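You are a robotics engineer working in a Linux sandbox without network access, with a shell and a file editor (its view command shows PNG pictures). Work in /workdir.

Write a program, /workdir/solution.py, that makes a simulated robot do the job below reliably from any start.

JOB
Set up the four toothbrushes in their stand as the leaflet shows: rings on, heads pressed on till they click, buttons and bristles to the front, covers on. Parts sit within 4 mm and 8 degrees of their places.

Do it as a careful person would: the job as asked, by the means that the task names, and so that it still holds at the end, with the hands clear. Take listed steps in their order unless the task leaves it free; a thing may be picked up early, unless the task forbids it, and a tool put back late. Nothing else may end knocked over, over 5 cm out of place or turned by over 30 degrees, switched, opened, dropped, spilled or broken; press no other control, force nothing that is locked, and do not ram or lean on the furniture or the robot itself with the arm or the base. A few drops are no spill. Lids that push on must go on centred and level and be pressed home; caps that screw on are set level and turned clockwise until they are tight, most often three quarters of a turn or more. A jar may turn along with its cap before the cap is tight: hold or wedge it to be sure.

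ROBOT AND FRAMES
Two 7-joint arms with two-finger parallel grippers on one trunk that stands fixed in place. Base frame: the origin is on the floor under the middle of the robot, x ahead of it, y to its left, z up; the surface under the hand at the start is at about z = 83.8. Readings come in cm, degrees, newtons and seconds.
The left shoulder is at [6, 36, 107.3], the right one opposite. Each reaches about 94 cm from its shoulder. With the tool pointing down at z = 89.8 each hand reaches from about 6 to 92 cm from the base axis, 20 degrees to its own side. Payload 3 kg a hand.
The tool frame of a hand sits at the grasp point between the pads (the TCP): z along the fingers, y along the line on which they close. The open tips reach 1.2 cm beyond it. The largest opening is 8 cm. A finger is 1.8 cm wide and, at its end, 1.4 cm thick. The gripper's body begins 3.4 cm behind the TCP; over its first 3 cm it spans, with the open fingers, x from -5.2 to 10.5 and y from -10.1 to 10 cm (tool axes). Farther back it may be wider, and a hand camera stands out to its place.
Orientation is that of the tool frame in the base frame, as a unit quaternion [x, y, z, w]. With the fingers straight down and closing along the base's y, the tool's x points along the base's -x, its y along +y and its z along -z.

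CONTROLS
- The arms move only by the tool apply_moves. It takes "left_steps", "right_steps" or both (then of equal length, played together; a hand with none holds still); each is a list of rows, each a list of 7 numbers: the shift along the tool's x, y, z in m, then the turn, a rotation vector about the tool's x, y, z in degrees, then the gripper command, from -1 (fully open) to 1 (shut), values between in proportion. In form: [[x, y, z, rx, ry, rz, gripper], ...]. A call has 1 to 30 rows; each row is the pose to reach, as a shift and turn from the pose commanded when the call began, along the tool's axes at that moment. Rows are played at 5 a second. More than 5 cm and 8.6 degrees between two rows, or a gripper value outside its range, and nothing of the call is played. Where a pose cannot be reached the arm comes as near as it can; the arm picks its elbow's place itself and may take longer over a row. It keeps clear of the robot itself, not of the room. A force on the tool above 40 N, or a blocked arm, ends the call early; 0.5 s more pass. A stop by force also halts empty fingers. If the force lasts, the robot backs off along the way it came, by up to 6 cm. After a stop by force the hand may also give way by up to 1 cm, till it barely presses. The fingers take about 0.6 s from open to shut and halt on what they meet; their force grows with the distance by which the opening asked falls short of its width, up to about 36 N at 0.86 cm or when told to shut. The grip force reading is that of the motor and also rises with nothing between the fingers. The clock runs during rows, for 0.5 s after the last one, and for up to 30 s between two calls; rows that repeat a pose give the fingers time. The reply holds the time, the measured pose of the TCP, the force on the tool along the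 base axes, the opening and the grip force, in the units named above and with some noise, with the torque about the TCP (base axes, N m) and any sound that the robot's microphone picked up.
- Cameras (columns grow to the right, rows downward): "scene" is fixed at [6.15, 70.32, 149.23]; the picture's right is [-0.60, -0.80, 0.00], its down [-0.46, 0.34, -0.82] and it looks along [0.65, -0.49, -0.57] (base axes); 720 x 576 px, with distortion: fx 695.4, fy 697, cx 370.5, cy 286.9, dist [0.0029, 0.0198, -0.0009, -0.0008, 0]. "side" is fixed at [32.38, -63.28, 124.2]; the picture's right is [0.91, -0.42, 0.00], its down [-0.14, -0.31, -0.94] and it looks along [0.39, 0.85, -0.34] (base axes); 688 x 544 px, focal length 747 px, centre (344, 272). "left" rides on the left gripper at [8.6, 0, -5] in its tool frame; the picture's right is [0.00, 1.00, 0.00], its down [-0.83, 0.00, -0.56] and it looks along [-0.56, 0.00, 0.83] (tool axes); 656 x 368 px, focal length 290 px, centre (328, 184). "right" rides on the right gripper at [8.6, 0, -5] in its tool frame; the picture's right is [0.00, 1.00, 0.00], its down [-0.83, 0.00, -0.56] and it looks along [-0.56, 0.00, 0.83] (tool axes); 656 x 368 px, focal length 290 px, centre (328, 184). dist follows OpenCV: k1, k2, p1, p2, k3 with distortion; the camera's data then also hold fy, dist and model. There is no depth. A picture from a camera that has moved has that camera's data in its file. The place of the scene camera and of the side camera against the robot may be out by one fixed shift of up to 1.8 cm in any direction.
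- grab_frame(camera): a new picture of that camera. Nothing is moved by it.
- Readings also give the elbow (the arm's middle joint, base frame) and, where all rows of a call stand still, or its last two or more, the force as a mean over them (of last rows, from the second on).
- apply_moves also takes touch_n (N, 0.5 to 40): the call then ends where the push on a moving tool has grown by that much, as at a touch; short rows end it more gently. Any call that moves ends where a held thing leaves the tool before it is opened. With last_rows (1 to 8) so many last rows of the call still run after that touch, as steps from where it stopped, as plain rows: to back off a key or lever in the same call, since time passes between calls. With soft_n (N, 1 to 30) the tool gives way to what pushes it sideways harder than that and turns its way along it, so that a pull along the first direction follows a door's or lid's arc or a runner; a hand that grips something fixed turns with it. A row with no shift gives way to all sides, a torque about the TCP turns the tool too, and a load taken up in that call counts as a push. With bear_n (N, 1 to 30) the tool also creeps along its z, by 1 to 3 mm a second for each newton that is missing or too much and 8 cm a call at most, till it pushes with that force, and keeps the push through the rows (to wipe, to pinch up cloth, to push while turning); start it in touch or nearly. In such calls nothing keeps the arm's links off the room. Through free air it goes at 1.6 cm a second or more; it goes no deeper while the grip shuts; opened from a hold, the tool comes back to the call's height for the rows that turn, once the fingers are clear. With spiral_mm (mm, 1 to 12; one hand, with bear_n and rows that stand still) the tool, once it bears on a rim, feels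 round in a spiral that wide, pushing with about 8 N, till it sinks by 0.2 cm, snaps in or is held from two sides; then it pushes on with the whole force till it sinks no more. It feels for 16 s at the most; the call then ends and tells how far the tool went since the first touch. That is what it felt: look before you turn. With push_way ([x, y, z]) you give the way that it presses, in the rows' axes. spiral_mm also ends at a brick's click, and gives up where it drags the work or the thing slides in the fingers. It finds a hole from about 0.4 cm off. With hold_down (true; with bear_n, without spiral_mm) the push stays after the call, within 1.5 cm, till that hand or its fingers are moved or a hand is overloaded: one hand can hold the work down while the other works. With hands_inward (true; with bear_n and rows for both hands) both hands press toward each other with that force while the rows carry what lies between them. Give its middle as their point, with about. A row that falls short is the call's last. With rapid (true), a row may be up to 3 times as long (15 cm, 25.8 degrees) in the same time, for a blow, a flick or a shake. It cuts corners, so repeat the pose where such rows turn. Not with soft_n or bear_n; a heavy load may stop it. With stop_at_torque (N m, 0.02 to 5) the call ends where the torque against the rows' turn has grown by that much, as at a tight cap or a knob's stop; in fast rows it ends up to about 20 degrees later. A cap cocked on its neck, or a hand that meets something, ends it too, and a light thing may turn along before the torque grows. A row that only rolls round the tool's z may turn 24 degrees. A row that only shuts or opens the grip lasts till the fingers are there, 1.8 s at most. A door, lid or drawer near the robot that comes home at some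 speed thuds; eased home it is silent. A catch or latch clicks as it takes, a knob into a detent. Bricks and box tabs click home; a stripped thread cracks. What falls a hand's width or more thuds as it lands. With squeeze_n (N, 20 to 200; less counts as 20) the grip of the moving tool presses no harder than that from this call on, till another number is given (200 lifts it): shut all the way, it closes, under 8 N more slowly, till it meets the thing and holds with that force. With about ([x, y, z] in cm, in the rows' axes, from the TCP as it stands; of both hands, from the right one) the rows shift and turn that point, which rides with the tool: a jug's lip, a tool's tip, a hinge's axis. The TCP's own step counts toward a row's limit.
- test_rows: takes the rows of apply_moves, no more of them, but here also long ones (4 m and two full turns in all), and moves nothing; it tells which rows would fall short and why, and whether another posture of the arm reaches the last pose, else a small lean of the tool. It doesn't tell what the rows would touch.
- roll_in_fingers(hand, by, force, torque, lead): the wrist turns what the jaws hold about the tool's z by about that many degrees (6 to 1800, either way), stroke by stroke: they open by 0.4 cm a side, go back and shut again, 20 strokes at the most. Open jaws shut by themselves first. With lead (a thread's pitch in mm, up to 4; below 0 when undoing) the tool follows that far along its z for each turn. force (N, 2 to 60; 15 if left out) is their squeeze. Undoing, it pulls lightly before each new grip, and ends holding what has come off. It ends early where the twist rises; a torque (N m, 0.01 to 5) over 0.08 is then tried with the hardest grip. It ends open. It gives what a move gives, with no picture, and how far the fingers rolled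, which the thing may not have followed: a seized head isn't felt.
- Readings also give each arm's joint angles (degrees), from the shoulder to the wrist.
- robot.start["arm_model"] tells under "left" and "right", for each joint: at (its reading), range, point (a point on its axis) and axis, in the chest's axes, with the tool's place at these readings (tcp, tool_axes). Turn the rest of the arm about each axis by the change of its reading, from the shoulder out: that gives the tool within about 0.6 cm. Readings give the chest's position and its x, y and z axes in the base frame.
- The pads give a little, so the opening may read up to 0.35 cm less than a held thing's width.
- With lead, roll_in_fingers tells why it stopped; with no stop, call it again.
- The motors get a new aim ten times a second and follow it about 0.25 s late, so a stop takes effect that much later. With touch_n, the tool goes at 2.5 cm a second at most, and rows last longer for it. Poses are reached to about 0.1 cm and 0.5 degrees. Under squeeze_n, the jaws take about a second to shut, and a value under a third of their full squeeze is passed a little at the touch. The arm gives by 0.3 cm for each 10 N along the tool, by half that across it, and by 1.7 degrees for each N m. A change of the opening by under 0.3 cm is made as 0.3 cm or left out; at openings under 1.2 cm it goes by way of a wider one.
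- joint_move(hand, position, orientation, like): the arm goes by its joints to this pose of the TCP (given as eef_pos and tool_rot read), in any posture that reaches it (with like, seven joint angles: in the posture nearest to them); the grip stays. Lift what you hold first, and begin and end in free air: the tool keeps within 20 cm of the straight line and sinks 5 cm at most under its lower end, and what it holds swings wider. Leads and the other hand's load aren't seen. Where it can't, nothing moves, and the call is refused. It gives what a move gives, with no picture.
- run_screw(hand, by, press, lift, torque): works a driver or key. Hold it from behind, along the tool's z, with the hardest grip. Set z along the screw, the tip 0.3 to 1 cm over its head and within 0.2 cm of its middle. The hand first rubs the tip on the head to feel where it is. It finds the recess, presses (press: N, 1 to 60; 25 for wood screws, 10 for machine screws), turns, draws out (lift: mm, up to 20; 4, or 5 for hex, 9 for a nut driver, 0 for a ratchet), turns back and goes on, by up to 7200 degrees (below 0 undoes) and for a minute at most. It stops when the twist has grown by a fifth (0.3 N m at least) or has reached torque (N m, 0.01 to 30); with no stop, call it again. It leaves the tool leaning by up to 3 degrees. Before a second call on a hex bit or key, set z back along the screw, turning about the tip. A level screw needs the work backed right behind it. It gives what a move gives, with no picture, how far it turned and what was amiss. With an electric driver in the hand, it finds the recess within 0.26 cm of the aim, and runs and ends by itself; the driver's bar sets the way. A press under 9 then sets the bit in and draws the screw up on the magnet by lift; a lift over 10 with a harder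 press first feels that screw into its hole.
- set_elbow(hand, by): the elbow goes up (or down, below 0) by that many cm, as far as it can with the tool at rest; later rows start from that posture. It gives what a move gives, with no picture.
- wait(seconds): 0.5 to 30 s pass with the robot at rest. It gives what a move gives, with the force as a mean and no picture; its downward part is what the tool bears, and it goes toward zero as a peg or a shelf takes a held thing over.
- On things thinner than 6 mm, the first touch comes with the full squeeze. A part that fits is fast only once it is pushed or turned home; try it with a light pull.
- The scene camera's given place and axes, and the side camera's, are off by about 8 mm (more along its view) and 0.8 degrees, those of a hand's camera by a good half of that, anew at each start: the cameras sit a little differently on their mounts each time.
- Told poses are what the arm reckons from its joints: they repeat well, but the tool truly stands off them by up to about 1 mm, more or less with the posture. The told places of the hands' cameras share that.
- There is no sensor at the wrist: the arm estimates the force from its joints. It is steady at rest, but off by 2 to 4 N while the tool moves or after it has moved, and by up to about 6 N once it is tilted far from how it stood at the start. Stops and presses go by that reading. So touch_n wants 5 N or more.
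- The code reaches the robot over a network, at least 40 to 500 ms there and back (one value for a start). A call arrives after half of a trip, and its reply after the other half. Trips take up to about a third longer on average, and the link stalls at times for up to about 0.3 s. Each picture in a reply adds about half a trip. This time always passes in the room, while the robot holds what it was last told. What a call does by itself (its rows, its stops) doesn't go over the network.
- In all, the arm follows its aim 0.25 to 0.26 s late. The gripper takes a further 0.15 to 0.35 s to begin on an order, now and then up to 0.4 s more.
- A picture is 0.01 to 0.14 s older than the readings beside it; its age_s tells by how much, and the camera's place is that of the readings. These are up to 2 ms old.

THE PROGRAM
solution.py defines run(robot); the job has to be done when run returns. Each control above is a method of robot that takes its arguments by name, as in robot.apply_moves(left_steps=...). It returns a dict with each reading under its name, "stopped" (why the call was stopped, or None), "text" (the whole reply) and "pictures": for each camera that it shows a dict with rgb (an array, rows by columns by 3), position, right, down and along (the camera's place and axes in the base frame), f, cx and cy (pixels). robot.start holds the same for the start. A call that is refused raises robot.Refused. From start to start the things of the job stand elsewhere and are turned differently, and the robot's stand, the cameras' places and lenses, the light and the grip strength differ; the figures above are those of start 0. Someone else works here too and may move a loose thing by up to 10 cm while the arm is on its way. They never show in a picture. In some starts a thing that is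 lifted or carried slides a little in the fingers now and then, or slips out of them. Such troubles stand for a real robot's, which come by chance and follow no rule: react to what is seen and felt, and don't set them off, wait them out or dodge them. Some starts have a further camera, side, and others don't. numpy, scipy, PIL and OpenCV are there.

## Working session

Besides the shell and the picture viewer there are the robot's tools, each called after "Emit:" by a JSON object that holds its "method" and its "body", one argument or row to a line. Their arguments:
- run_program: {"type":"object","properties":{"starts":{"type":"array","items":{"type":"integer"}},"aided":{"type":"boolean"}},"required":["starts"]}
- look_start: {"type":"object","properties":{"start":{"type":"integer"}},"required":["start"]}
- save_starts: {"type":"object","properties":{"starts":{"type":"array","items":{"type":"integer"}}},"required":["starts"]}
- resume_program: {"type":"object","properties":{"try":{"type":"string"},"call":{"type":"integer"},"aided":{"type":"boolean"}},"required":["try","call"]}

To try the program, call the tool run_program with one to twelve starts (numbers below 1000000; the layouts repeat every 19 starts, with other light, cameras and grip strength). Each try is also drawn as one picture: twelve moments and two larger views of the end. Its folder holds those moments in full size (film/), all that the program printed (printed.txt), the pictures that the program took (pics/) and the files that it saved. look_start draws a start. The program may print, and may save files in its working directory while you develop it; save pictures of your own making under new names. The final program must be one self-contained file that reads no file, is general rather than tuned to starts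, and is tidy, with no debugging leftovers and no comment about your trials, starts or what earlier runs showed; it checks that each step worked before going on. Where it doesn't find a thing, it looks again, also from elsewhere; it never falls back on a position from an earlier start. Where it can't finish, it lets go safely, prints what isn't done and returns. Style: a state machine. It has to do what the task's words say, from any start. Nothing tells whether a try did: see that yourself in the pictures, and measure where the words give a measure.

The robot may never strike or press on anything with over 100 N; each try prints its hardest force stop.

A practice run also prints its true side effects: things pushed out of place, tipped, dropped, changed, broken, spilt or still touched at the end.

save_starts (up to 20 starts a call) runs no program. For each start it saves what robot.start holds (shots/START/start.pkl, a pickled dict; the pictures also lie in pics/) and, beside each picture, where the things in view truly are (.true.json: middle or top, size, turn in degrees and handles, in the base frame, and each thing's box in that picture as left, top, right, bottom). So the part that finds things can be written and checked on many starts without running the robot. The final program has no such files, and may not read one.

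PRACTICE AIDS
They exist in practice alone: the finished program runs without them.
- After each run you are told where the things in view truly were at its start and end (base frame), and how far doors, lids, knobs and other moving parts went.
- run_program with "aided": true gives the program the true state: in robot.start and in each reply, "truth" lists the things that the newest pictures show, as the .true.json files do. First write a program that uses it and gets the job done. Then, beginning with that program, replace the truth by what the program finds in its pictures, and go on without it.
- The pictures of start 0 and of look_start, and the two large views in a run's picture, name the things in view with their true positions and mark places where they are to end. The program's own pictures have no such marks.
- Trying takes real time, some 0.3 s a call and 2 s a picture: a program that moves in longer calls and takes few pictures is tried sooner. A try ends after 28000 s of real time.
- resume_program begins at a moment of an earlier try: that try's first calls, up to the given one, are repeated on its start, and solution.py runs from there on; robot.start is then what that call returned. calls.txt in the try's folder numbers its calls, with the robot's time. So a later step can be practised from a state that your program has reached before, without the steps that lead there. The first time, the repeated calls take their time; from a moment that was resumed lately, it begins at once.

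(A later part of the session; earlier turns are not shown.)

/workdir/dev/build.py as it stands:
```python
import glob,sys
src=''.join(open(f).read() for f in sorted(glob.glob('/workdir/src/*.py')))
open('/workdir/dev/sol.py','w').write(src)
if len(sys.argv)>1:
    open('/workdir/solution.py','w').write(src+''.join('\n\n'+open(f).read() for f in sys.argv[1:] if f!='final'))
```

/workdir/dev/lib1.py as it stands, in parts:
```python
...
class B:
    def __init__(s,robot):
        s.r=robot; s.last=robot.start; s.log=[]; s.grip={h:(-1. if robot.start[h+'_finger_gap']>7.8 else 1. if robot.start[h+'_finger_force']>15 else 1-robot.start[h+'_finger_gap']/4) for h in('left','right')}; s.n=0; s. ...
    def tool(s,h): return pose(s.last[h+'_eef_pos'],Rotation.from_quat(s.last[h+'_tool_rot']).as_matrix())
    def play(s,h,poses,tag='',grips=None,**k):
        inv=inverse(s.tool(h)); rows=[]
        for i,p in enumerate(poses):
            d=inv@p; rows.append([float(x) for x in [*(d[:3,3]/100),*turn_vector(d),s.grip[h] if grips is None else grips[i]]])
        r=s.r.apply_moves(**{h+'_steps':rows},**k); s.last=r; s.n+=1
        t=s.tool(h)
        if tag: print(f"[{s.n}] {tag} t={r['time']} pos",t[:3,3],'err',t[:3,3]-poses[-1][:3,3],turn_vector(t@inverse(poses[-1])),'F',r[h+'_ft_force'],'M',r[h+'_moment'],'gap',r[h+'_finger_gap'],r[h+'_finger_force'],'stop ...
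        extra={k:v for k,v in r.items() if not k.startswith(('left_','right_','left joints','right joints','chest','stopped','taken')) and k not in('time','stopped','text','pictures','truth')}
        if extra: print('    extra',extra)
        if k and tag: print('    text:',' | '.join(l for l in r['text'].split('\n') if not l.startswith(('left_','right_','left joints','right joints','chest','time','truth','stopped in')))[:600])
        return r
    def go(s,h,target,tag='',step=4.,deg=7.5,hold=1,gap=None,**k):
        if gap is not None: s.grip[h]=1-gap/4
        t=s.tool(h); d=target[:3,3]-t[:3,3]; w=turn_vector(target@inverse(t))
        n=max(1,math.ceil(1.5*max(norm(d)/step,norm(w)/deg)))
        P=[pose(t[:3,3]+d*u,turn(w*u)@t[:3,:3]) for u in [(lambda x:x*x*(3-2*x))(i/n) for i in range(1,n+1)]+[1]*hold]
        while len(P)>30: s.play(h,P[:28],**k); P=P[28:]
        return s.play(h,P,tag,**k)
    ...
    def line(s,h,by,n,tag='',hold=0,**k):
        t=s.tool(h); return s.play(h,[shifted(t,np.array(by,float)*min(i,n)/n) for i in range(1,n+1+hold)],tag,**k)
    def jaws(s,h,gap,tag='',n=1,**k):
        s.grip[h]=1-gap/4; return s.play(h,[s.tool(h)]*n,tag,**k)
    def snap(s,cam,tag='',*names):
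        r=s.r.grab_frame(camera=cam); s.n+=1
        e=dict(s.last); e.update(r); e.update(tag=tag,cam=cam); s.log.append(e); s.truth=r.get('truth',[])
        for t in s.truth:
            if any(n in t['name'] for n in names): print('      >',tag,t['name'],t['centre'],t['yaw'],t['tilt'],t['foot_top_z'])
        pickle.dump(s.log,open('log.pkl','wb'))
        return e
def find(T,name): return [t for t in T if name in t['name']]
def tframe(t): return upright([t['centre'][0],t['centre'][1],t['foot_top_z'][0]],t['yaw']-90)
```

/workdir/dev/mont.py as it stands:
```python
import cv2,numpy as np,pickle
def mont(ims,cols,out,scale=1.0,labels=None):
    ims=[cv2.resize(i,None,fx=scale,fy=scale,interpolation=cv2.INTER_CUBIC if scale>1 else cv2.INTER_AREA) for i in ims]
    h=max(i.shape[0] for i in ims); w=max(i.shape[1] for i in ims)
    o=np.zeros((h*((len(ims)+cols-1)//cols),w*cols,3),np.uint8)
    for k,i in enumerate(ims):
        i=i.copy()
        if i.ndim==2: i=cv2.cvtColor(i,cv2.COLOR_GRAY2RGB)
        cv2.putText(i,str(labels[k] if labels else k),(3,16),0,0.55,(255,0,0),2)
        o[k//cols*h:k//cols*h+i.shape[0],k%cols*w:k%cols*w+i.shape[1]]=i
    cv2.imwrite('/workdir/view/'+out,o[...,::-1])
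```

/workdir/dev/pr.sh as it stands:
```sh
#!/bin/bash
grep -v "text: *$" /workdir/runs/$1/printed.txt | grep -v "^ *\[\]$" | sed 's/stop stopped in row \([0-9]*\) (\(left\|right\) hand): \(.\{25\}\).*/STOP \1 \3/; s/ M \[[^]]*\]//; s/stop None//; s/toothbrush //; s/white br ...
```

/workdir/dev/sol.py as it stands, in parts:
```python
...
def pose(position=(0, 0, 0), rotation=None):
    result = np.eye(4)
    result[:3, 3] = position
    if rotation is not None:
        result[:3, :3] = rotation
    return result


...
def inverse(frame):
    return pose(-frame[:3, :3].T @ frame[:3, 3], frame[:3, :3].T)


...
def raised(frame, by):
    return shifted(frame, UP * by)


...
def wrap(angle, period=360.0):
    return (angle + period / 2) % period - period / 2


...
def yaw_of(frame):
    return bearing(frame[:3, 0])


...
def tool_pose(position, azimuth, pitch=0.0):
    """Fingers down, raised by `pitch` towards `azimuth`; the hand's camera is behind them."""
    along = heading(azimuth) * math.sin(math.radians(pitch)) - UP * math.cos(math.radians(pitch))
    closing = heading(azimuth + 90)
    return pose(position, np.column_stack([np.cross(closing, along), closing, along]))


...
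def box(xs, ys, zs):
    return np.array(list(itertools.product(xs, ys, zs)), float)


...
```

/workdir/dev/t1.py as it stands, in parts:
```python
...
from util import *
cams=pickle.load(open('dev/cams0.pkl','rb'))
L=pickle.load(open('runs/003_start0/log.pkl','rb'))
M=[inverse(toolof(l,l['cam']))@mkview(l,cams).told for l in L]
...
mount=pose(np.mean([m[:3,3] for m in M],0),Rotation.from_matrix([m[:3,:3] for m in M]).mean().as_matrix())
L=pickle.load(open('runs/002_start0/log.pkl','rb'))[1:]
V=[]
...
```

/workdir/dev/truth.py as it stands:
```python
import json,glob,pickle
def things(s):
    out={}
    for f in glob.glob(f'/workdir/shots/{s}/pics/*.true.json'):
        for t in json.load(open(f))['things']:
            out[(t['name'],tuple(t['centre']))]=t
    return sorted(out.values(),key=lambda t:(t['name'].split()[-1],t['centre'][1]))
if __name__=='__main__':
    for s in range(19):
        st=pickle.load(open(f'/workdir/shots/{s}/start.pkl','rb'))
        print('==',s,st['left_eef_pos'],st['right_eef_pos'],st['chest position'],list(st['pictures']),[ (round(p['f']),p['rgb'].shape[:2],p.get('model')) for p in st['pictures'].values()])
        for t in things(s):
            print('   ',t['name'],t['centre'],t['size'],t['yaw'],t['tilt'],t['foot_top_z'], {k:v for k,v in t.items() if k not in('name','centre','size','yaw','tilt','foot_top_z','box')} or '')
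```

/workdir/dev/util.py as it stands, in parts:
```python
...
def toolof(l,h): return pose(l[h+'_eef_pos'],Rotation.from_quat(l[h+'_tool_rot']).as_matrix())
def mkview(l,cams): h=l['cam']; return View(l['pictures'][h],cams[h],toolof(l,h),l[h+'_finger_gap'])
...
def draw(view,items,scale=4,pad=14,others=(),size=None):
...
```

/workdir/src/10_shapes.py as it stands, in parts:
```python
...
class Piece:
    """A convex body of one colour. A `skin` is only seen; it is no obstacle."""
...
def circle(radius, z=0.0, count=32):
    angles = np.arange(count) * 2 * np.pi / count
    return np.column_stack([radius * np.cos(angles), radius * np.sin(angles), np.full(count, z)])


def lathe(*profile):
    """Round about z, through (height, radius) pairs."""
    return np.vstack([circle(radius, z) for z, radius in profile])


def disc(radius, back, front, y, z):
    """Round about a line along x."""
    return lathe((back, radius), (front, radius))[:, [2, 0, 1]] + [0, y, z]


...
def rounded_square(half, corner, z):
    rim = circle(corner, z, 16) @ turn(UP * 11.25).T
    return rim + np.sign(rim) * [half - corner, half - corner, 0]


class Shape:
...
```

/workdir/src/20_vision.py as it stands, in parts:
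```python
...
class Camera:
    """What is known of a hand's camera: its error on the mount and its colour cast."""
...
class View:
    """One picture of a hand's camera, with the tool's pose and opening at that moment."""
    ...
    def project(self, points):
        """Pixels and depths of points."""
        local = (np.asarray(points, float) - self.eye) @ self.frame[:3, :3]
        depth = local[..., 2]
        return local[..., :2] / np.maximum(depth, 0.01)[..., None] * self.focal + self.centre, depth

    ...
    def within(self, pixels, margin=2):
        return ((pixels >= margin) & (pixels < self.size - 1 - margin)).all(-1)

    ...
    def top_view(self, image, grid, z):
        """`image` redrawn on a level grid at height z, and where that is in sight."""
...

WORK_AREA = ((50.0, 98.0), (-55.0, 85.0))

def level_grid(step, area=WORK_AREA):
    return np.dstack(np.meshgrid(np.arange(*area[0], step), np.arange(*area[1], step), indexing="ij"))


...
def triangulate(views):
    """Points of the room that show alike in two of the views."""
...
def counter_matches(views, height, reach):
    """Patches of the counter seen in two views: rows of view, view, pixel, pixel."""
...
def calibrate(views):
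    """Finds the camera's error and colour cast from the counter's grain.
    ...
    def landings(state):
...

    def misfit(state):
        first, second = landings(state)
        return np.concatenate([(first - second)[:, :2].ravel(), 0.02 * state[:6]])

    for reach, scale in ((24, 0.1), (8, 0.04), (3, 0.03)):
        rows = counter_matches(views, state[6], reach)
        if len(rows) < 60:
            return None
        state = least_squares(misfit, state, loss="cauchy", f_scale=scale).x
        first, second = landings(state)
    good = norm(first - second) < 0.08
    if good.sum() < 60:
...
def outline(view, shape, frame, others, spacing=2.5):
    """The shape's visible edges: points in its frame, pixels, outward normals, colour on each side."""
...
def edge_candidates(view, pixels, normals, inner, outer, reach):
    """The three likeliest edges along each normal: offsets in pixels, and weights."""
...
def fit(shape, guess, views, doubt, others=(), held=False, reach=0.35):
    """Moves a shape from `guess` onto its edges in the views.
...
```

```bash
cd /workdir
python - <<'EOF'
import sys; sys.path.insert(0,'dev')
from util import *
L=pickle.load(open('runs/010_start0/log.pkl','rb'))
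print([(i,l['tag']) for i,l in enumerate(L)])
ims=[L[i]['pictures']['left']['rgb'][150:368,200:460] for i in (1,5,6,9,11,12,17,18)]
mont(ims,4,'a.png',1.6)
EOF
ls runs/010_start0/film | head -20
```

```text
[(0, ''), (1, 'pushed'), (2, 'pushed'), (3, 'pulled'), (4, 'above'), (5, 'lifted'), (6, 'over'), (7, 'down'), (8, 'pushed'), (9, 'after'), (10, 'above'), (11, 'lifted'), (12, 'over'), (13, 'down'), (14, 'pushed'), (15, 'after'), (16, 'above'), (17, 'lifted'), (18, 'over'), (19, 'down'), (20, 'pushed'), (21, 'after')]
00_249s.png
01_263s.png
02_294s.png
03_311s.png
04_347s.png
05_367s.png
06_408s.png
07_411s.png
08_458s.png
09_483s.png
10_540s.png
11_552s.png
```

View /workdir/view/a.png

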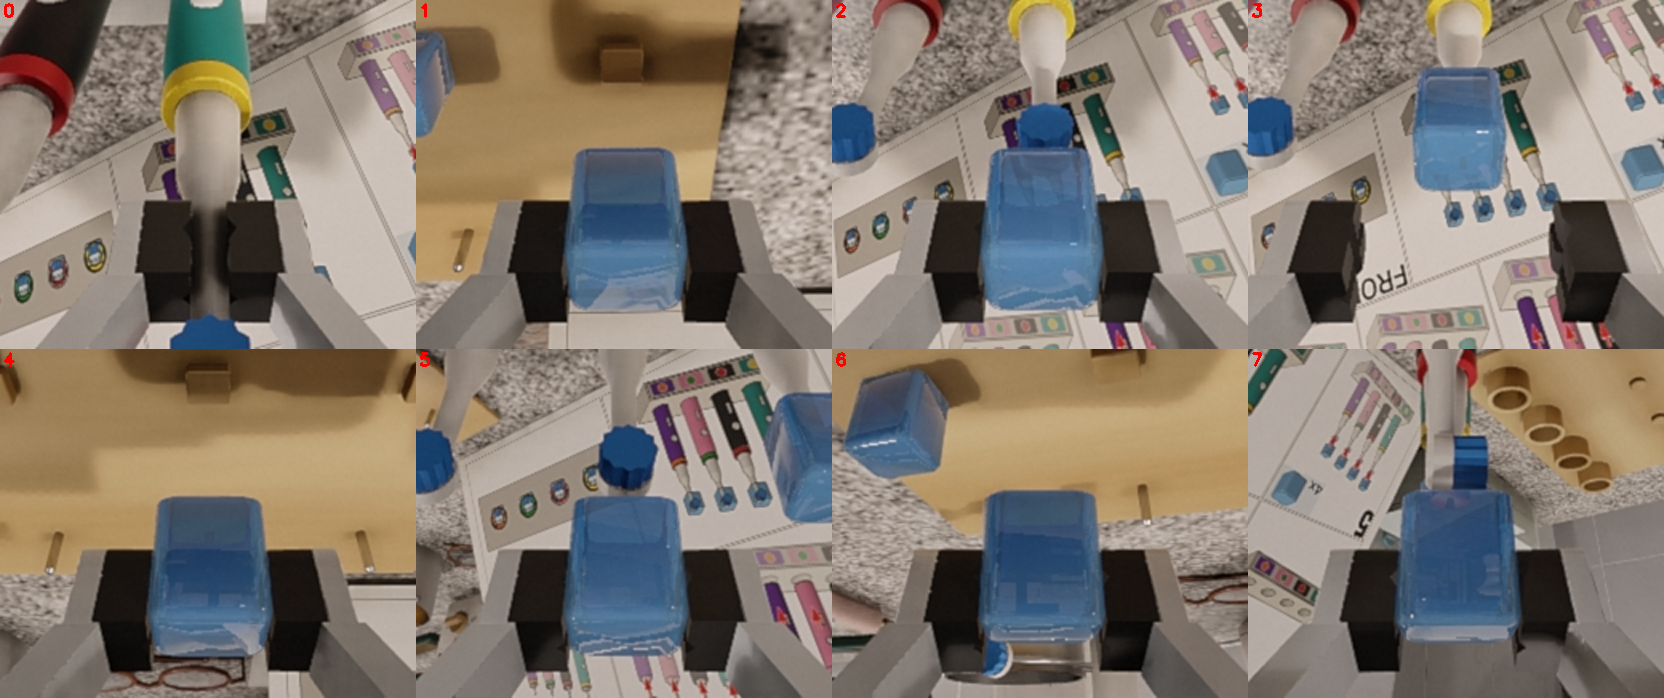

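View /workdir/runs/010_start0/film.png

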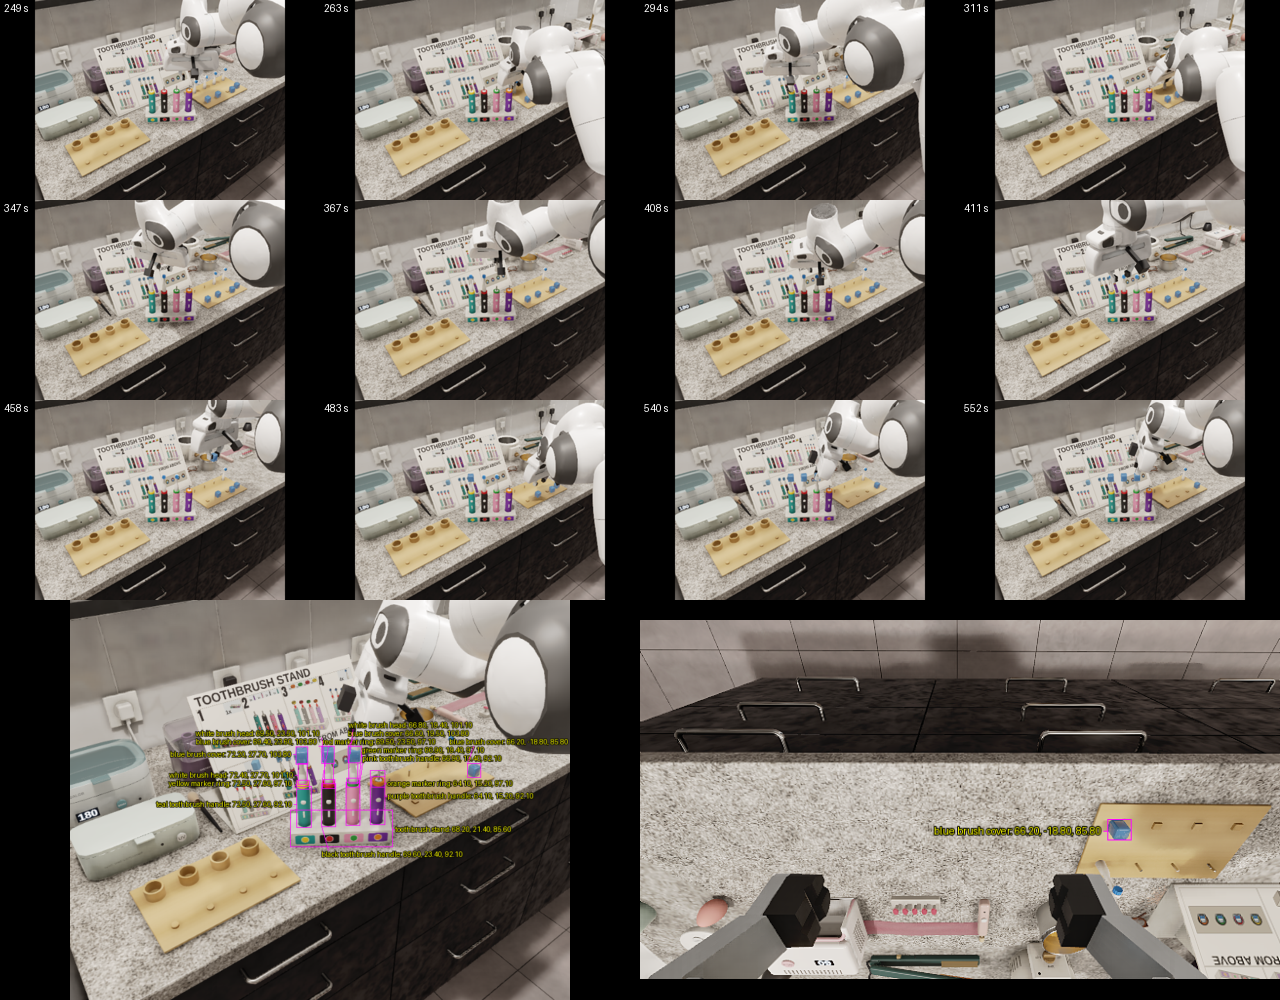

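```bash
cd /workdir
cat > dev/prep.py <<'EOF'
import sys; sys.path.insert(0,'/workdir/dev')
from util import *
out={}
for s in (1,2,5,9,12,15,17,18):
    L=pickle.load(open(f'runs/005_start{s}/log.pkl','rb')); cams={'left':Camera(),'right':Camera()}
    V=[mkview(l,cams) for l in L]; pts=[]
    for h in cams: pts.append(calibrate([v for v in V if v.camera is cams[h]]))
    out[s]=(cams,np.vstack(pts),triangulate(V))
pickle.dump(out,open('dev/prep.pkl','wb'))
EOF
python dev/build.py && time python dev/prep.py && cat > dev/t2.py <<'EOF'
import sys; sys.path.insert(0,'/workdir/dev')
from util import *
from truth import things
D=pickle.load(open('dev/prep.pkl','rb')); ims=[]
for s,(cams,free,cloud) in D.items():
    L=pickle.load(open(f'runs/005_start{s}/log.pkl','rb')); V=[mkview(l,cams) for l in L]
    k=5; g=level_grid(1/k,((52,108),(-55,85))); acc=[]
    for v in V:
        im,seen=v.top_view(v.raw,g,83.8); acc.append(np.where(seen[...,None],im,np.nan))
    im=np.nan_to_num(np.nanmedian(acc,0)).astype(np.uint8)//2
    P=lambda p:(int((p[1]+55)*k),int((p[0]-52)*k))
    for p in free: cv2.circle(im,P(p),1,(0,160,0),-1)
    for p in cloud[cloud[:,2]>86]:
        c=cv2.applyColorMap(np.uint8([[min(255,(p[2]-84)*10)]]),cv2.COLORMAP_JET)[0,0][::-1]; cv2.circle(im,P(p),1,tuple(int(x) for x in c),-1)
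    for t in things(s): cv2.circle(im,P(t['centre']),5,(255,255,255),1)
    ims.append(im[::-1,::-1].copy())
mont(ims,2,'a.png',labels=list(D))
EOF
python dev/t2.py 2>/dev/null
```

```text
real	1m26.234s
user	1m40.647s
sys	0m4.883s
```

View /workdir/view/a.png

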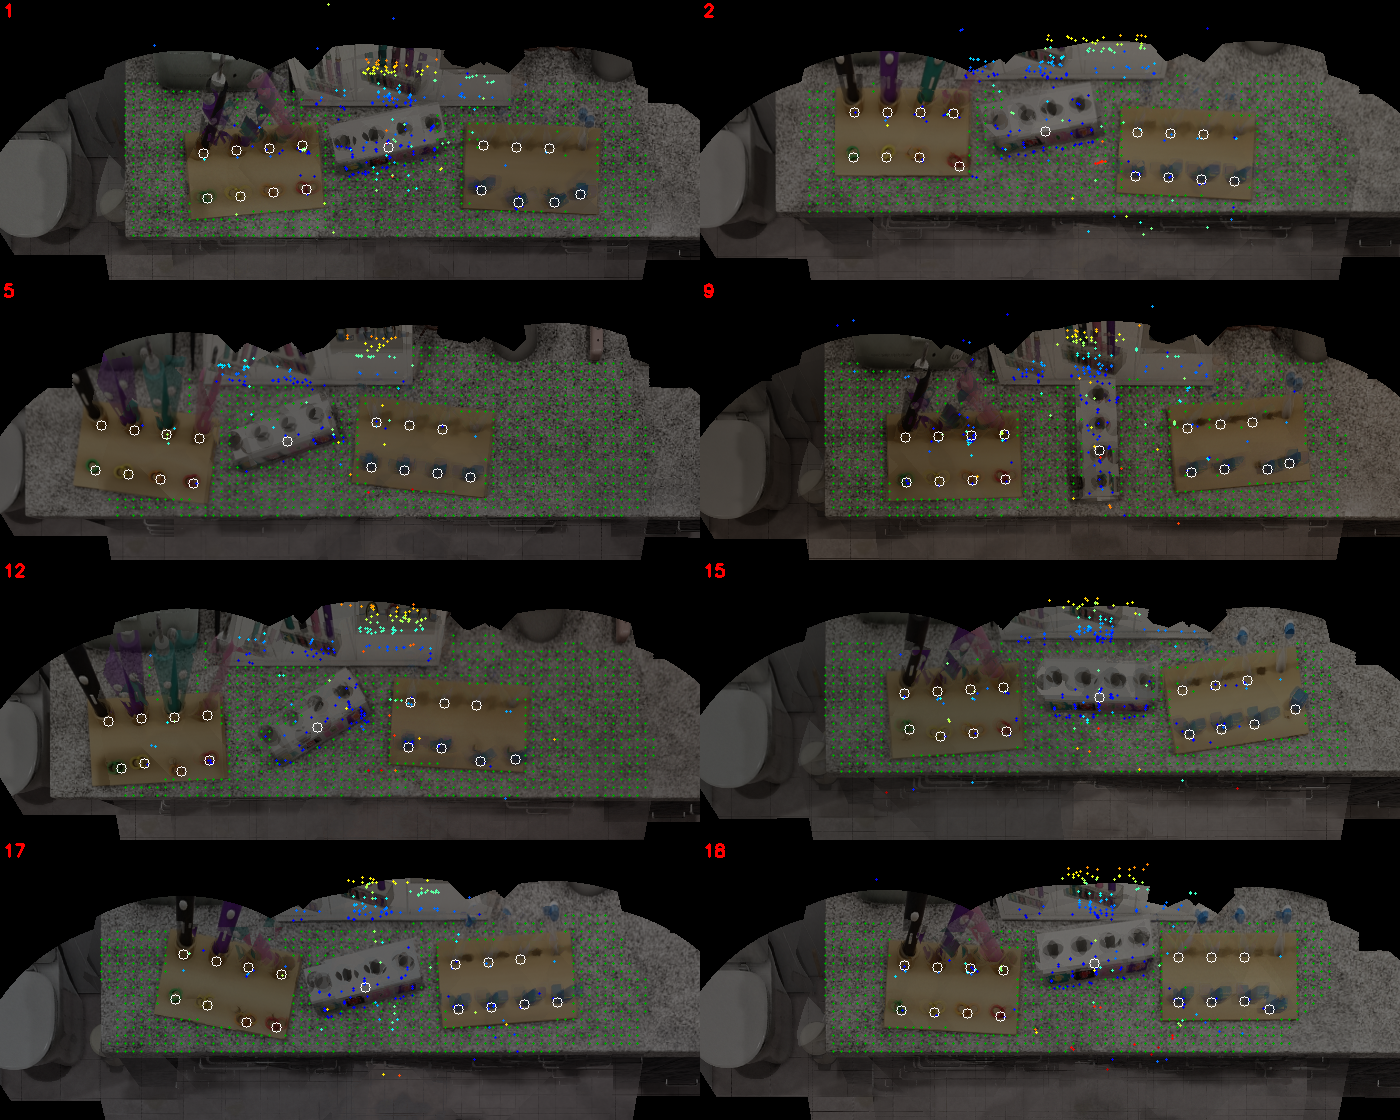

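```bash
cd /workdir && cat > solution.py <<'EOF'
import sys; sys.path.insert(0,'/workdir/dev')
from lib1 import *
def run(robot):
    b=B(robot); h='right'
    b.go('left',tool_pose([50,45,115],0)); T=robot.start['truth']
    t=sorted(find(T,'brush head'),key=lambda t:-t['centre'][1])[1]
    near=lambda T:min(find(T,'brush head'),key=lambda u:abs(u['centre'][1]-t['centre'][1]))
    for off,pitch,z in((0,0,4.5),(-20,0,4.5),(-40,0,4.5),(-60,0,4.5),(-40,20,4.7),(-40,35,4.7),(-20,35,4.7),(-60,35,4.7),(-90,35,4.7),(-90,20,4.7),(-90,0,4.5),(-40,20,4.3),(-40,0,4.1),(-40,0,4.9)):
        P=tframe(t); P[:2,3]=[75.25,-5.46]; az=wrap(yaw_of(P)+180+off); G=tool_pose(P[:3,3]+[0,0,z],az,pitch)
        try:
            b.go(h,raised(G,6),gap=3.5); b.go(h,G,step=2,hold=2); r=b.jaws(h,0,n=2); dz=b.tool(h)[2,3]-G[2,3]; u=near(b.snap(h)['truth'])
            b.line(h,[0,0,2.6],6,hold=1); v=near(b.snap(h)['truth']); b.go(h,G,step=1,hold=1)
            b.jaws(h,3.5,n=3); b.line(h,[0,0,6],4); w=near(b.snap(h)['truth'])
            print(off,pitch,z,'az',round(az),'gap',r[h+'_finger_gap'],'F',r[h+'_ft_force'],'dz',round(dz,2),'yaw',t['yaw'],u['yaw'],v['yaw'],w['yaw'],'tilt',u['tilt'],v['tilt'],'foot',v['foot_top_z'][0],w['centre'],[k for k in r if 'reach' in k]); t=w
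        except Exception as e: print(off,pitch,repr(e))
EOF
```

```text
(no output)
```

Emit:
{"method": "run_program", "body": {
  "starts": [0],
  "aided": true
}}

```text
start 0: the program ran to its end; ended at 182 s after 141 calls; force stops 0; side effects: none; picture: runs/011_start0/film.png
truly, at the start (base frame, cm): toothbrush stand middle [68.2, 21.4, 85.6], turned -124.0 degrees; teal toothbrush handle middle [74.4, 46.4, 92.0], turned -89.0 degrees; yellow marker ring middle [65.3, 52.8, 85.0], turned -89.0 degrees; blue brush cover middle [66.3, 1.3, 85.8], turned -91.0 degrees; black toothbrush handle middle [74.1, 59.6, 92.0], turned -89.0 degrees; red marker ring middle [65.5, 39.6, 85.0], turned -89.0 degrees; blue brush cover middle [66.2, -5.3, 85.8], turned -91.0 degrees; pink toothbrush handle middle [74.5, 39.8, 92.0], turned -89.0 degrees; green marker ring middle [65.1, 59.4, 85.0], turned -89.0 degrees; blue brush cover middle [65.0, -13.8, 85.8], turned 74.0 degrees; purple toothbrush handle middle [74.2, 53.0, 92.0], turned -89.0 degrees; orange marker ring middle [65.4, 46.2, 85.0], turned -89.0 degrees; blue brush cover middle [66.1, -18.5, 85.8], turned -91.0 degrees; white brush head middle [75.2, 1.2, 88.2], turned -91.0 degrees; white brush head middle [75.2, -5.5, 88.2], turned -51.0 degrees; white brush head middle [75.1, -12.0, 88.2], turned -121.0 degrees
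truly, at the end (base frame, cm): toothbrush stand middle [68.2, 21.4, 85.6], turned -124.0 degrees; teal toothbrush handle middle [74.4, 46.4, 92.0], turned -89.0 degrees; yellow marker ring middle [65.3, 52.8, 85.0], turned -89.0 degrees; blue brush cover middle [66.3, 1.0, 85.8], turned -91.0 degrees; black toothbrush handle middle [74.1, 59.6, 92.0], turned -89.0 degrees; red marker ring middle [65.5, 39.6, 85.0], turned -89.0 degrees; blue brush cover middle [66.2, -5.6, 85.8], turned -91.0 degrees; pink toothbrush handle middle [74.5, 39.8, 92.0], turned -89.0 degrees; green marker ring middle [65.1, 59.4, 85.0], turned -89.0 degrees; blue brush cover middle [64.9, -14.0, 85.8], turned 74.0 degrees; purple toothbrush handle middle [74.2, 53.0, 92.0], turned -89.0 degrees; orange marker ring middle [65.4, 46.2, 85.0], turned -89.0 degrees; blue brush cover middle [66.0, -18.8, 85.8], turned -91.0 degrees; white brush head middle [75.1, 0.9, 88.2], turned -91.0 degrees; white brush head middle [75.9, -6.0, 85.3], turned -35.0 degrees; white brush head middle [75.0, -12.3, 88.2], turned -122.0 degrees
0 0 4.5 az 39 gap 0.72 F [-1.0, 0.3, 0.1] dz 0.03 yaw -51.0 -50.0 -50.0 -50.0 tilt 0 0 foot 87.2 [75.2, -5.5, 88.2] []
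-20 0 4.5 az 20 gap 0.68 F [0.1, -1.4, -1.0] dz 0.03 yaw -50.0 -50.0 -50.0 -49.0 tilt 0 0 foot 87.2 [75.2, -5.5, 88.2] []
-40 0 4.5 az 1 gap 0.72 F [-0.3, -1.3, 1.3] dz -0.04 yaw -49.0 -50.0 -50.0 -51.0 tilt 0 0 foot 87.2 [75.3, -5.6, 88.2] []
-60 0 4.5 az -21 gap 0.68 F [-1.1, 0.1, 0.5] dz -0.04 yaw -51.0 -47.0 -46.0 -46.0 tilt 0 0 foot 87.2 [75.3, -5.5, 88.2] []
-40 20 4.7 az 4 gap 0.72 F [1.3, -0.9, -0.1] dz -0.08 yaw -46.0 -47.0 -48.0 -47.0 tilt 0 0 foot 87.2 [75.2, -5.5, 88.2] []
-40 35 4.7 az 3 gap 0.72 F [0.5, -1.2, 1.2] dz 0.05 yaw -47.0 -43.0 -43.0 -42.0 tilt 1 1 foot 87.1 [75.1, -5.5, 88.2] []
-20 35 4.7 az 28 gap 1.51 F [0.0, -1.1, 4.6] dz 0.44 yaw -42.0 -44.0 -44.0 -44.0 tilt 1 1 foot 86.8 [75.1, -5.8, 88.2] []
-60 35 4.7 az -14 gap 0.76 F [1.0, -0.9, -0.4] dz 0.04 yaw -44.0 -42.0 -42.0 -48.0 tilt 2 2 foot 87.1 [75.2, -5.6, 88.2] []
-90 35 4.7 az -48 gap 0.72 F [-0.3, -0.8, -0.5] dz 0.04 yaw -48.0 -46.0 -46.0 -35.0 tilt 0 0 foot 87.2 [75.9, -6.0, 85.3] []
-90 20 4.7 az -35 gap 0.0 F [-0.1, -0.4, -0.6] dz -0.01 yaw -35.0 -35.0 -35.0 -35.0 tilt 95 95 foot 84.1 [75.9, -6.0, 85.3] []
-90 0 4.5 az -35 gap 0.0 F [0.2, 0.3, -1.4] dz 0.02 yaw -35.0 -35.0 -35.0 -35.0 tilt 95 95 foot 84.1 [75.9, -6.0, 85.3] []
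-40 20 4.3 az 15 gap 0.0 F [2.2, -0.2, 7.4] dz 0.56 yaw -35.0 -35.0 -35.0 -35.0 tilt 95 95 foot 84.1 [75.9, -6.0, 85.3] []
-40 0 4.1 az 15 gap 0.0 F [0.2, -1.5, 3.5] dz 0.15 yaw -35.0 -35.0 -35.0 -35.0 tilt 95 95 foot 84.1 [75.9, -6.0, 85.3] []
-40 0 4.9 az 15 gap 0.0 F [-0.2, 0.1, 1.0] dz -0.04 yaw -35.0 -35.0 -35.0 -35.0 tilt 95 95 foot 84.1 [75.9, -6.0, 85.3] []
```

```bash
cd /workdir
python - <<'EOF'
import re
p='src/20_vision.py'; s=open(p).read()
s=s.replace('''    def misfit(state):
        first, second = landings(state)
        return np.concatenate([(first - second)[:, :2].ravel(), 0.02 * state[:6]])

    for reach, scale in ((24, 0.1), (8, 0.04), (3, 0.03)):
        rows = counter_matches(views, state[6], reach)
        if len(rows) < 60:
            return None
        state = least_squares(misfit, state, loss="cauchy", f_scale=scale).x
        first, second = landings(state)
''','''    def misfit(free, fixed):
        first, second = landings(np.append(free, fixed))
        return np.concatenate([(first - second)[:, :2].ravel(), 0.02 * free[:6]])

    for reach, scale in ((24, 0.1), (8, 0.04), (3, 0.03)):
        rows = counter_matches(views, state[6], reach)
        if len(rows) < 60:
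            return None
        state = least_squares(misfit, state, loss="cauchy", f_scale=scale, args=([],)).x
        landings(state)
    if abs(state[6] - STATED_COUNTER_HEIGHT) < 0.4:
        state[6] = STATED_COUNTER_HEIGHT
        state[:6] = least_squares(misfit, state[:6], loss="cauchy", f_scale=0.03, args=(state[6:],)).x
    first, second = landings(state)
''')
s=s.replace("WORK_AREA = (","STATED_COUNTER_HEIGHT = 83.8\nWORK_AREA = (")
open(p,'w').write(s)
EOF
python dev/build.py && cat > dev/cal00.py <<'EOF'
import sys; sys.path.insert(0,'/workdir/dev')
from util import *
L=pickle.load(open('runs/003_start0/log.pkl','rb')); cams={'left':Camera(),'right':Camera()}
print([(l['cam'][0],l['tag']) for l in L])
for h in cams:
    V=[mkview(l,cams) for l in L if l['cam']==h and l['tag'].startswith('cal')]
    print(h,len(V),len(calibrate(V)),cams[h].error)
pickle.dump(cams,open('dev/cams0.pkl','wb'))
EOF
python dev/cal00.py; (python dev/prep.py &) ; cat > dev/dims.py <<'EOF'
import sys; sys.path.insert(0,'/workdir/dev')
from util import *
cams=pickle.load(open('dev/cams0.pkl','rb'))
L=pickle.load(open('runs/003_start0/log.pkl','rb'))
M=[inverse(toolof(l,l['cam']))@mkview(l,cams).told for l in L]
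mount=pose(np.mean([m[:3,3] for m in M],0),Rotation.from_matrix([m[:3,:3] for m in M]).mean().as_matrix())
L2=pickle.load(open('runs/002_start0/log.pkl','rb'))[1:]; V2=[]
for l in L2:
    v=View(l['pictures'][l['cam']],cams[l['cam']],np.eye(4),8); v.tool=v.told@inverse(mount); V2.append(v)
def load(r): return [l for l in pickle.load(open(f'runs/{r}_start0/log.pkl','rb')) if l['cam']!='scene']
def soft(shape,frame,views):
    tot=0;n=0
    for v in views:
        pts,px,nr,inner,outer=outline(v,shape,frame,[],1.5)
        if not len(px): continue
        o,w=edge_candidates(v,px,nr,inner,outer,3); tot+=(w*np.exp(-.5*(o/.7)**2)).max(1).sum(); n+=len(px)
    return tot/max(n,1)
def tune(make,P,cases,free=None,rounds=(.08,.05,.03,.02)):
    for step in rounds:
        cases=[(c,fit(make(c,P),f,vs,[.2,.2,.001,.01,.01,8]).frame,vs) for c,f,vs in cases]
        score=lambda P:np.mean([soft(make(c,P),f,vs) for c,f,vs in cases]); best=score(P)
        for k in free or P:
            for sgn in(1,-1):
                for _ in range(4):
                    Q=dict(P); Q[k]+=sgn*step; s=score(Q)
                    if s>best+1e-4: P,best=Q,s
                    else: break
        print(round(best,3),{k:round(v,2) for k,v in P.items()},flush=True)
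    return P,cases
def at(t,z): f=tframe(t); f[2,3]=z; return f
what=sys.argv[1]; T=L2[0]['truth']
if what=='handle':
    def make(c,p): return Shape([Piece(c,lathe((1.9,p['r0']),(p['z1'],p['r1']),(p['zs'],p['rs']))),Piece('white',lathe((p['zs'],p['rc']),(p['zc'],p['rc']))),Piece('steel',lathe((p['zc'],p['rsh']),(p['zt']-.35,p['rsh']),(p['zt'],p['rt']))),
        Piece('white',disc(p['rb'],1.2,p['xb'],0,p['zb']),skin=True),Piece('white',box((1.3,p['xl']),(-p['wl'],p['wl']),(p['l0'],p['l1'])),skin=True)])
    P=dict(r0=1.34,z1=9.8,r1=1.33,zs=11.95,rs=1.21,rc=.75,zc=12.75,rsh=.225,zt=14.9,rt=.14,rb=.54,xb=1.42,zb=8.65,xl=1.38,wl=.2,l0=4.85,l1=6.45)
    cases=[(t['name'].split()[0],at(t,84.6),[V2[k] for k in(0,1,2,3,4)]) for t in T if 'handle' in t['name']]
    for c in('teal','pink','purple'):
        ls=[(l,t) for l in load('006')+load('007')[:1] for t in l['truth'] if c in t['name'] and t['centre'][2]==92.1 and l['tag'] in('after','above')]
        cases.append((c,at(ls[0][1],84.71),[mkview(l,cams) for l,t in ls]))
if what=='head':
    def make(c,p): return Shape([Piece('white',lathe((0,p['r0']),(p['z1'],p['r1']),(p['z2'],p['r2']))),Piece('white',lathe((p['z2'],p['r2']),(4.4,p['r3']))),Piece('white',lathe((4.4,p['r3']),(5.9,p['r4']))),Piece('white',disc(p['rd'],p['x0'],p['x1'],0,p['zd'])),Piece('bristle',disc(p['rb'],p['x1'],p['x2'],0,p['zd']))])
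    P=dict(r0=.88,z1=2.1,r1=.76,z2=3.2,r2=.42,r3=.34,r4=.33,rd=.75,x0=-.3,x1=.25,zd=6.45,rb=.71,x2=1.)
    ab=[mkview(l,cams) for l in load('009') if l['tag']=='above']
    hs=sorted([t for t in T if 'head' in t['name']],key=lambda t:-t['centre'][1])
    cases=[('',at(t,84.6),[V2[k] for k in(8,9,10,11)]) for t in hs]+[('',at(t,84.6),ab[:1]) for t in hs]
    ls=[l for l in load('009') if l['tag']=='after'][2:]+[l for l in load('010') if l['tag']=='over']
    cases+=[('',at([t for t in ls[0]['truth'] if t['centre'][2]==101.1][0],97.5),[mkview(l,cams) for l in ls[:3]])]
if what=='cover':
    def make(c,p): h=p['h']; return Shape([Piece('blue',np.vstack([rounded_square(p['w0'],p['c0'],p['z0']),rounded_square(p['w'],p['c'],.3),rounded_square(p['w'],p['c'],h-p['e']),rounded_square(p['w']-.3*p['e'],p['c']*.85,h-.3*p['e']),rounded_square(p['w']-p['e'],p['c']*.5,h)]))])
    P=dict(w0=1.13,c0=.35,z0=0.,w=1.13,c=.35,h=2.5,e=.25)
    cases=[('',at(t,84.6),[V2[k] for k in(8,9,10,11)]) for t in T if 'cover' in t['name']]
    ls=[l for l in load('010') if l['tag']=='after']
    cases+=[('',at(t,102.52),[mkview(l,cams) for l in ls[1:]]) for t in ls[-1]['truth'] if 'cover' in t['name'] and t['centre'][2]>100 and t['centre'][0]>68]
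if what=='ring':
    def make(c,p): return Shape([Piece(c,lathe((0,p['r']),(p['h'],p['r']))),Piece('opening',lathe((p['h'],p['ri']),(p['h']+.01,p['ri'])),skin=True)])
    P=dict(r=1.25,h=.8,ri=.82)
    cases=[(t['name'].split()[0],at(t,84.6),[V2[k] for k in(0,1,2,3,4)]) for t in T if 'ring' in t['name']]
P,cases=tune(make,P,cases)
for c,f,vs in cases:
    r=fit(make(c,P),f,vs,[.2,.2,.2,.5,.5,8]); print(c,r.frame[:3,3].round(2),round(yaw_of(r.frame)+90,1),round(r.support,2))
EOF
nproc; export OMP_NUM_THREADS=1; for w in handle head cover ring; do python dev/dims.py $w > /tmp/dims_$w.txt 2>&1 & done; wait; tail -n 9 /tmp/dims_*.txt
```

```text
[('l', 'cal'), ('l', 'cal'), ('l', 'cal'), ('l', 'cal'), ('l', 'cal'), ('l', 'fing'), ('l', 'fing'), ('l', 'fing'), ('l', 'fing'), ('r', 'cal'), ('r', 'cal'), ('r', 'cal'), ('r', 'cal'), ('r', 'cal'), ('r', 'fing'), ('r', 'fing'), ('r', 'fing'), ('r', 'fing'), ('r', 'look'), ('r', 'look'), ('r', 'look'), ('r', 'look'), ('r', 'look')]
left 5 1057 [-0.1    0.067  0.045 -0.052  0.057  0.106]
right 5 2144 [ 0.736  0.518 -0.095 -0.03   0.213 -0.146]
2
==> /tmp/dims_cover.txt <==
0.266 {'w0': 1.13, 'c0': 0.48, 'z0': 0.0, 'w': 1.13, 'c': 0.43, 'h': 2.5, 'e': 0.2}
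0.285 {'w0': 1.1, 'c0': 0.42, 'z0': 0.03, 'w': 1.13, 'c': 0.46, 'h': 2.5, 'e': 0.17}
0.305 {'w0': 1.08, 'c0': 0.4, 'z0': 0.03, 'w': 1.13, 'c': 0.46, 'h': 2.5, 'e': 0.17}
 [66.33  1.43 84.57] 269.1 0.56
 [66.19 -5.28 84.64] 269.3 0.58
 [ 64.98 -13.7   84.72] 74.7 0.56
 [ 66.12 -18.53  84.62] -84.2 0.4
 [ 72.21  27.68 102.54] 233.9 0.7
 [ 69.39  23.56 102.52] 235.1 0.73

==> /tmp/dims_handle.txt <==
If the input is lower dimensional:
  - use 'QJ' to joggle the input and make it full dimensional
  - use 'Qbk:0Bk:0' to delete coordinate k from the input.  You should
    pick the coordinate with the least range.  The hull will have the
    correct topology.
  - determine the flat containing the points, rotate the points
    into a coordinate plane, and delete the other coordinates.
  - add one or more points to make the input full dimensional.


==> /tmp/dims_head.txt <==
0.371 {'r0': 0.91, 'z1': 2.2, 'r1': 0.76, 'z2': 3.28, 'r2': 0.42, 'r3': 0.39, 'r4': 0.28, 'rd': 0.67, 'x0': -0.3, 'x1': 0.25, 'zd': 6.48, 'rb': 0.71, 'x2': 1.03}
0.391 {'r0': 0.89, 'z1': 2.2, 'r1': 0.76, 'z2': 3.28, 'r2': 0.42, 'r3': 0.39, 'r4': 0.28, 'rd': 0.65, 'x0': -0.3, 'x1': 0.27, 'zd': 6.5, 'rb': 0.69, 'x2': 1.05}
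 [75.29  1.27 84.66] -89.6 0.8
 [75.2  -5.35 84.7 ] -51.3 0.8
 [ 75.14 -11.97  84.71] 239.3 0.87
 [75.43  1.12 84.54] 269.7 0.94
 [75.34 -5.57 84.6 ] -51.3 0.85
 [ 75.27 -12.26  84.59] 240.7 0.82
 [66.9  19.37 97.6 ] 230.7 0.82

==> /tmp/dims_ring.txt <==
0.544 {'r': 1.25, 'h': 0.72, 'ri': 0.82}
0.542 {'r': 1.25, 'h': 0.67, 'ri': 0.82}
0.548 {'r': 1.25, 'h': 0.64, 'ri': 0.82}
0.557 {'r': 1.25, 'h': 0.62, 'ri': 0.82}
yellow [65.25 52.78 84.66] 267.2 0.97
red [65.52 39.5  84.61] 268.0 0.87
green [65.15 59.44 84.6 ] -88.7 0.91
orange [65.39 46.16 84.62] -83.6 0.91
```

```bash
cd /workdir && export OMP_NUM_THREADS=1 && sed -i "s/box((1.3,p\['xl'\])/box((1.0,p['xl'])/; s/disc(p\['rb'\],1.2,p\['xb'\]/disc(p['rb'],1.0,p['xb']/" dev/dims.py && cat >> dev/dims.py <<'EOF'
ims=[draw(v,[(make(c,P),f)],size=300) for c,f,vs in cases for v in vs if v.within(v.project(f[:3,3])[0])]
mont(ims[::max(1,len(ims)//10)][:10],5,what+'.png')
EOF
for w in handle cover; do timeout 560 python dev/dims.py $w > /tmp/dims_$w.txt 2>&1 & done; wait; tail -n 9 /tmp/dims_handle.txt
```

```text
0.386 {'r0': 1.29, 'z1': 10.0, 'r1': 1.33, 'zs': 11.98, 'rs': 1.24, 'rc': 0.75, 'zc': 12.77, 'rsh': 0.23, 'zt': 14.9, 'rt': 0.14, 'rb': 0.49, 'xb': 1.37, 'zb': 8.68, 'xl': 1.38, 'wl': 0.2, 'l0': 4.96, 'l1': 6.5}
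0.393 {'r0': 1.31, 'z1': 10.02, 'r1': 1.33, 'zs': 12.0, 'rs': 1.24, 'rc': 0.75, 'zc': 12.79, 'rsh': 0.23, 'zt': 14.9, 'rt': 0.14, 'rb': 0.49, 'xb': 1.37, 'zb': 8.7, 'xl': 1.38, 'wl': 0.2, 'l0': 4.98, 'l1': 6.5}
teal [74.4  46.34 84.66] -88.3 0.76
black [74.15 59.55 84.68] -88.5 0.84
pink [74.53 39.71 84.66] -88.1 0.77
purple [74.26 52.94 84.67] -89.4 0.67
teal [72.46 27.6  84.8 ] 236.1 0.75
pink [67.01 19.34 84.84] 238.4 0.49
purple [64.13 15.04 84.76] 235.4 0.84
```

```bash
cd /workdir && python -c "
import cv2,numpy as np
a,b=cv2.imread('view/cover.png'),cv2.imread('view/handle.png'); w=max(a.shape[1],b.shape[1])
p=lambda i:np.pad(i,((0,0),(0,w-i.shape[1]),(0,0)))
cv2.imwrite('view/a.png',np.vstack([p(a),p(b)]))"
```

```text
(no output)
```

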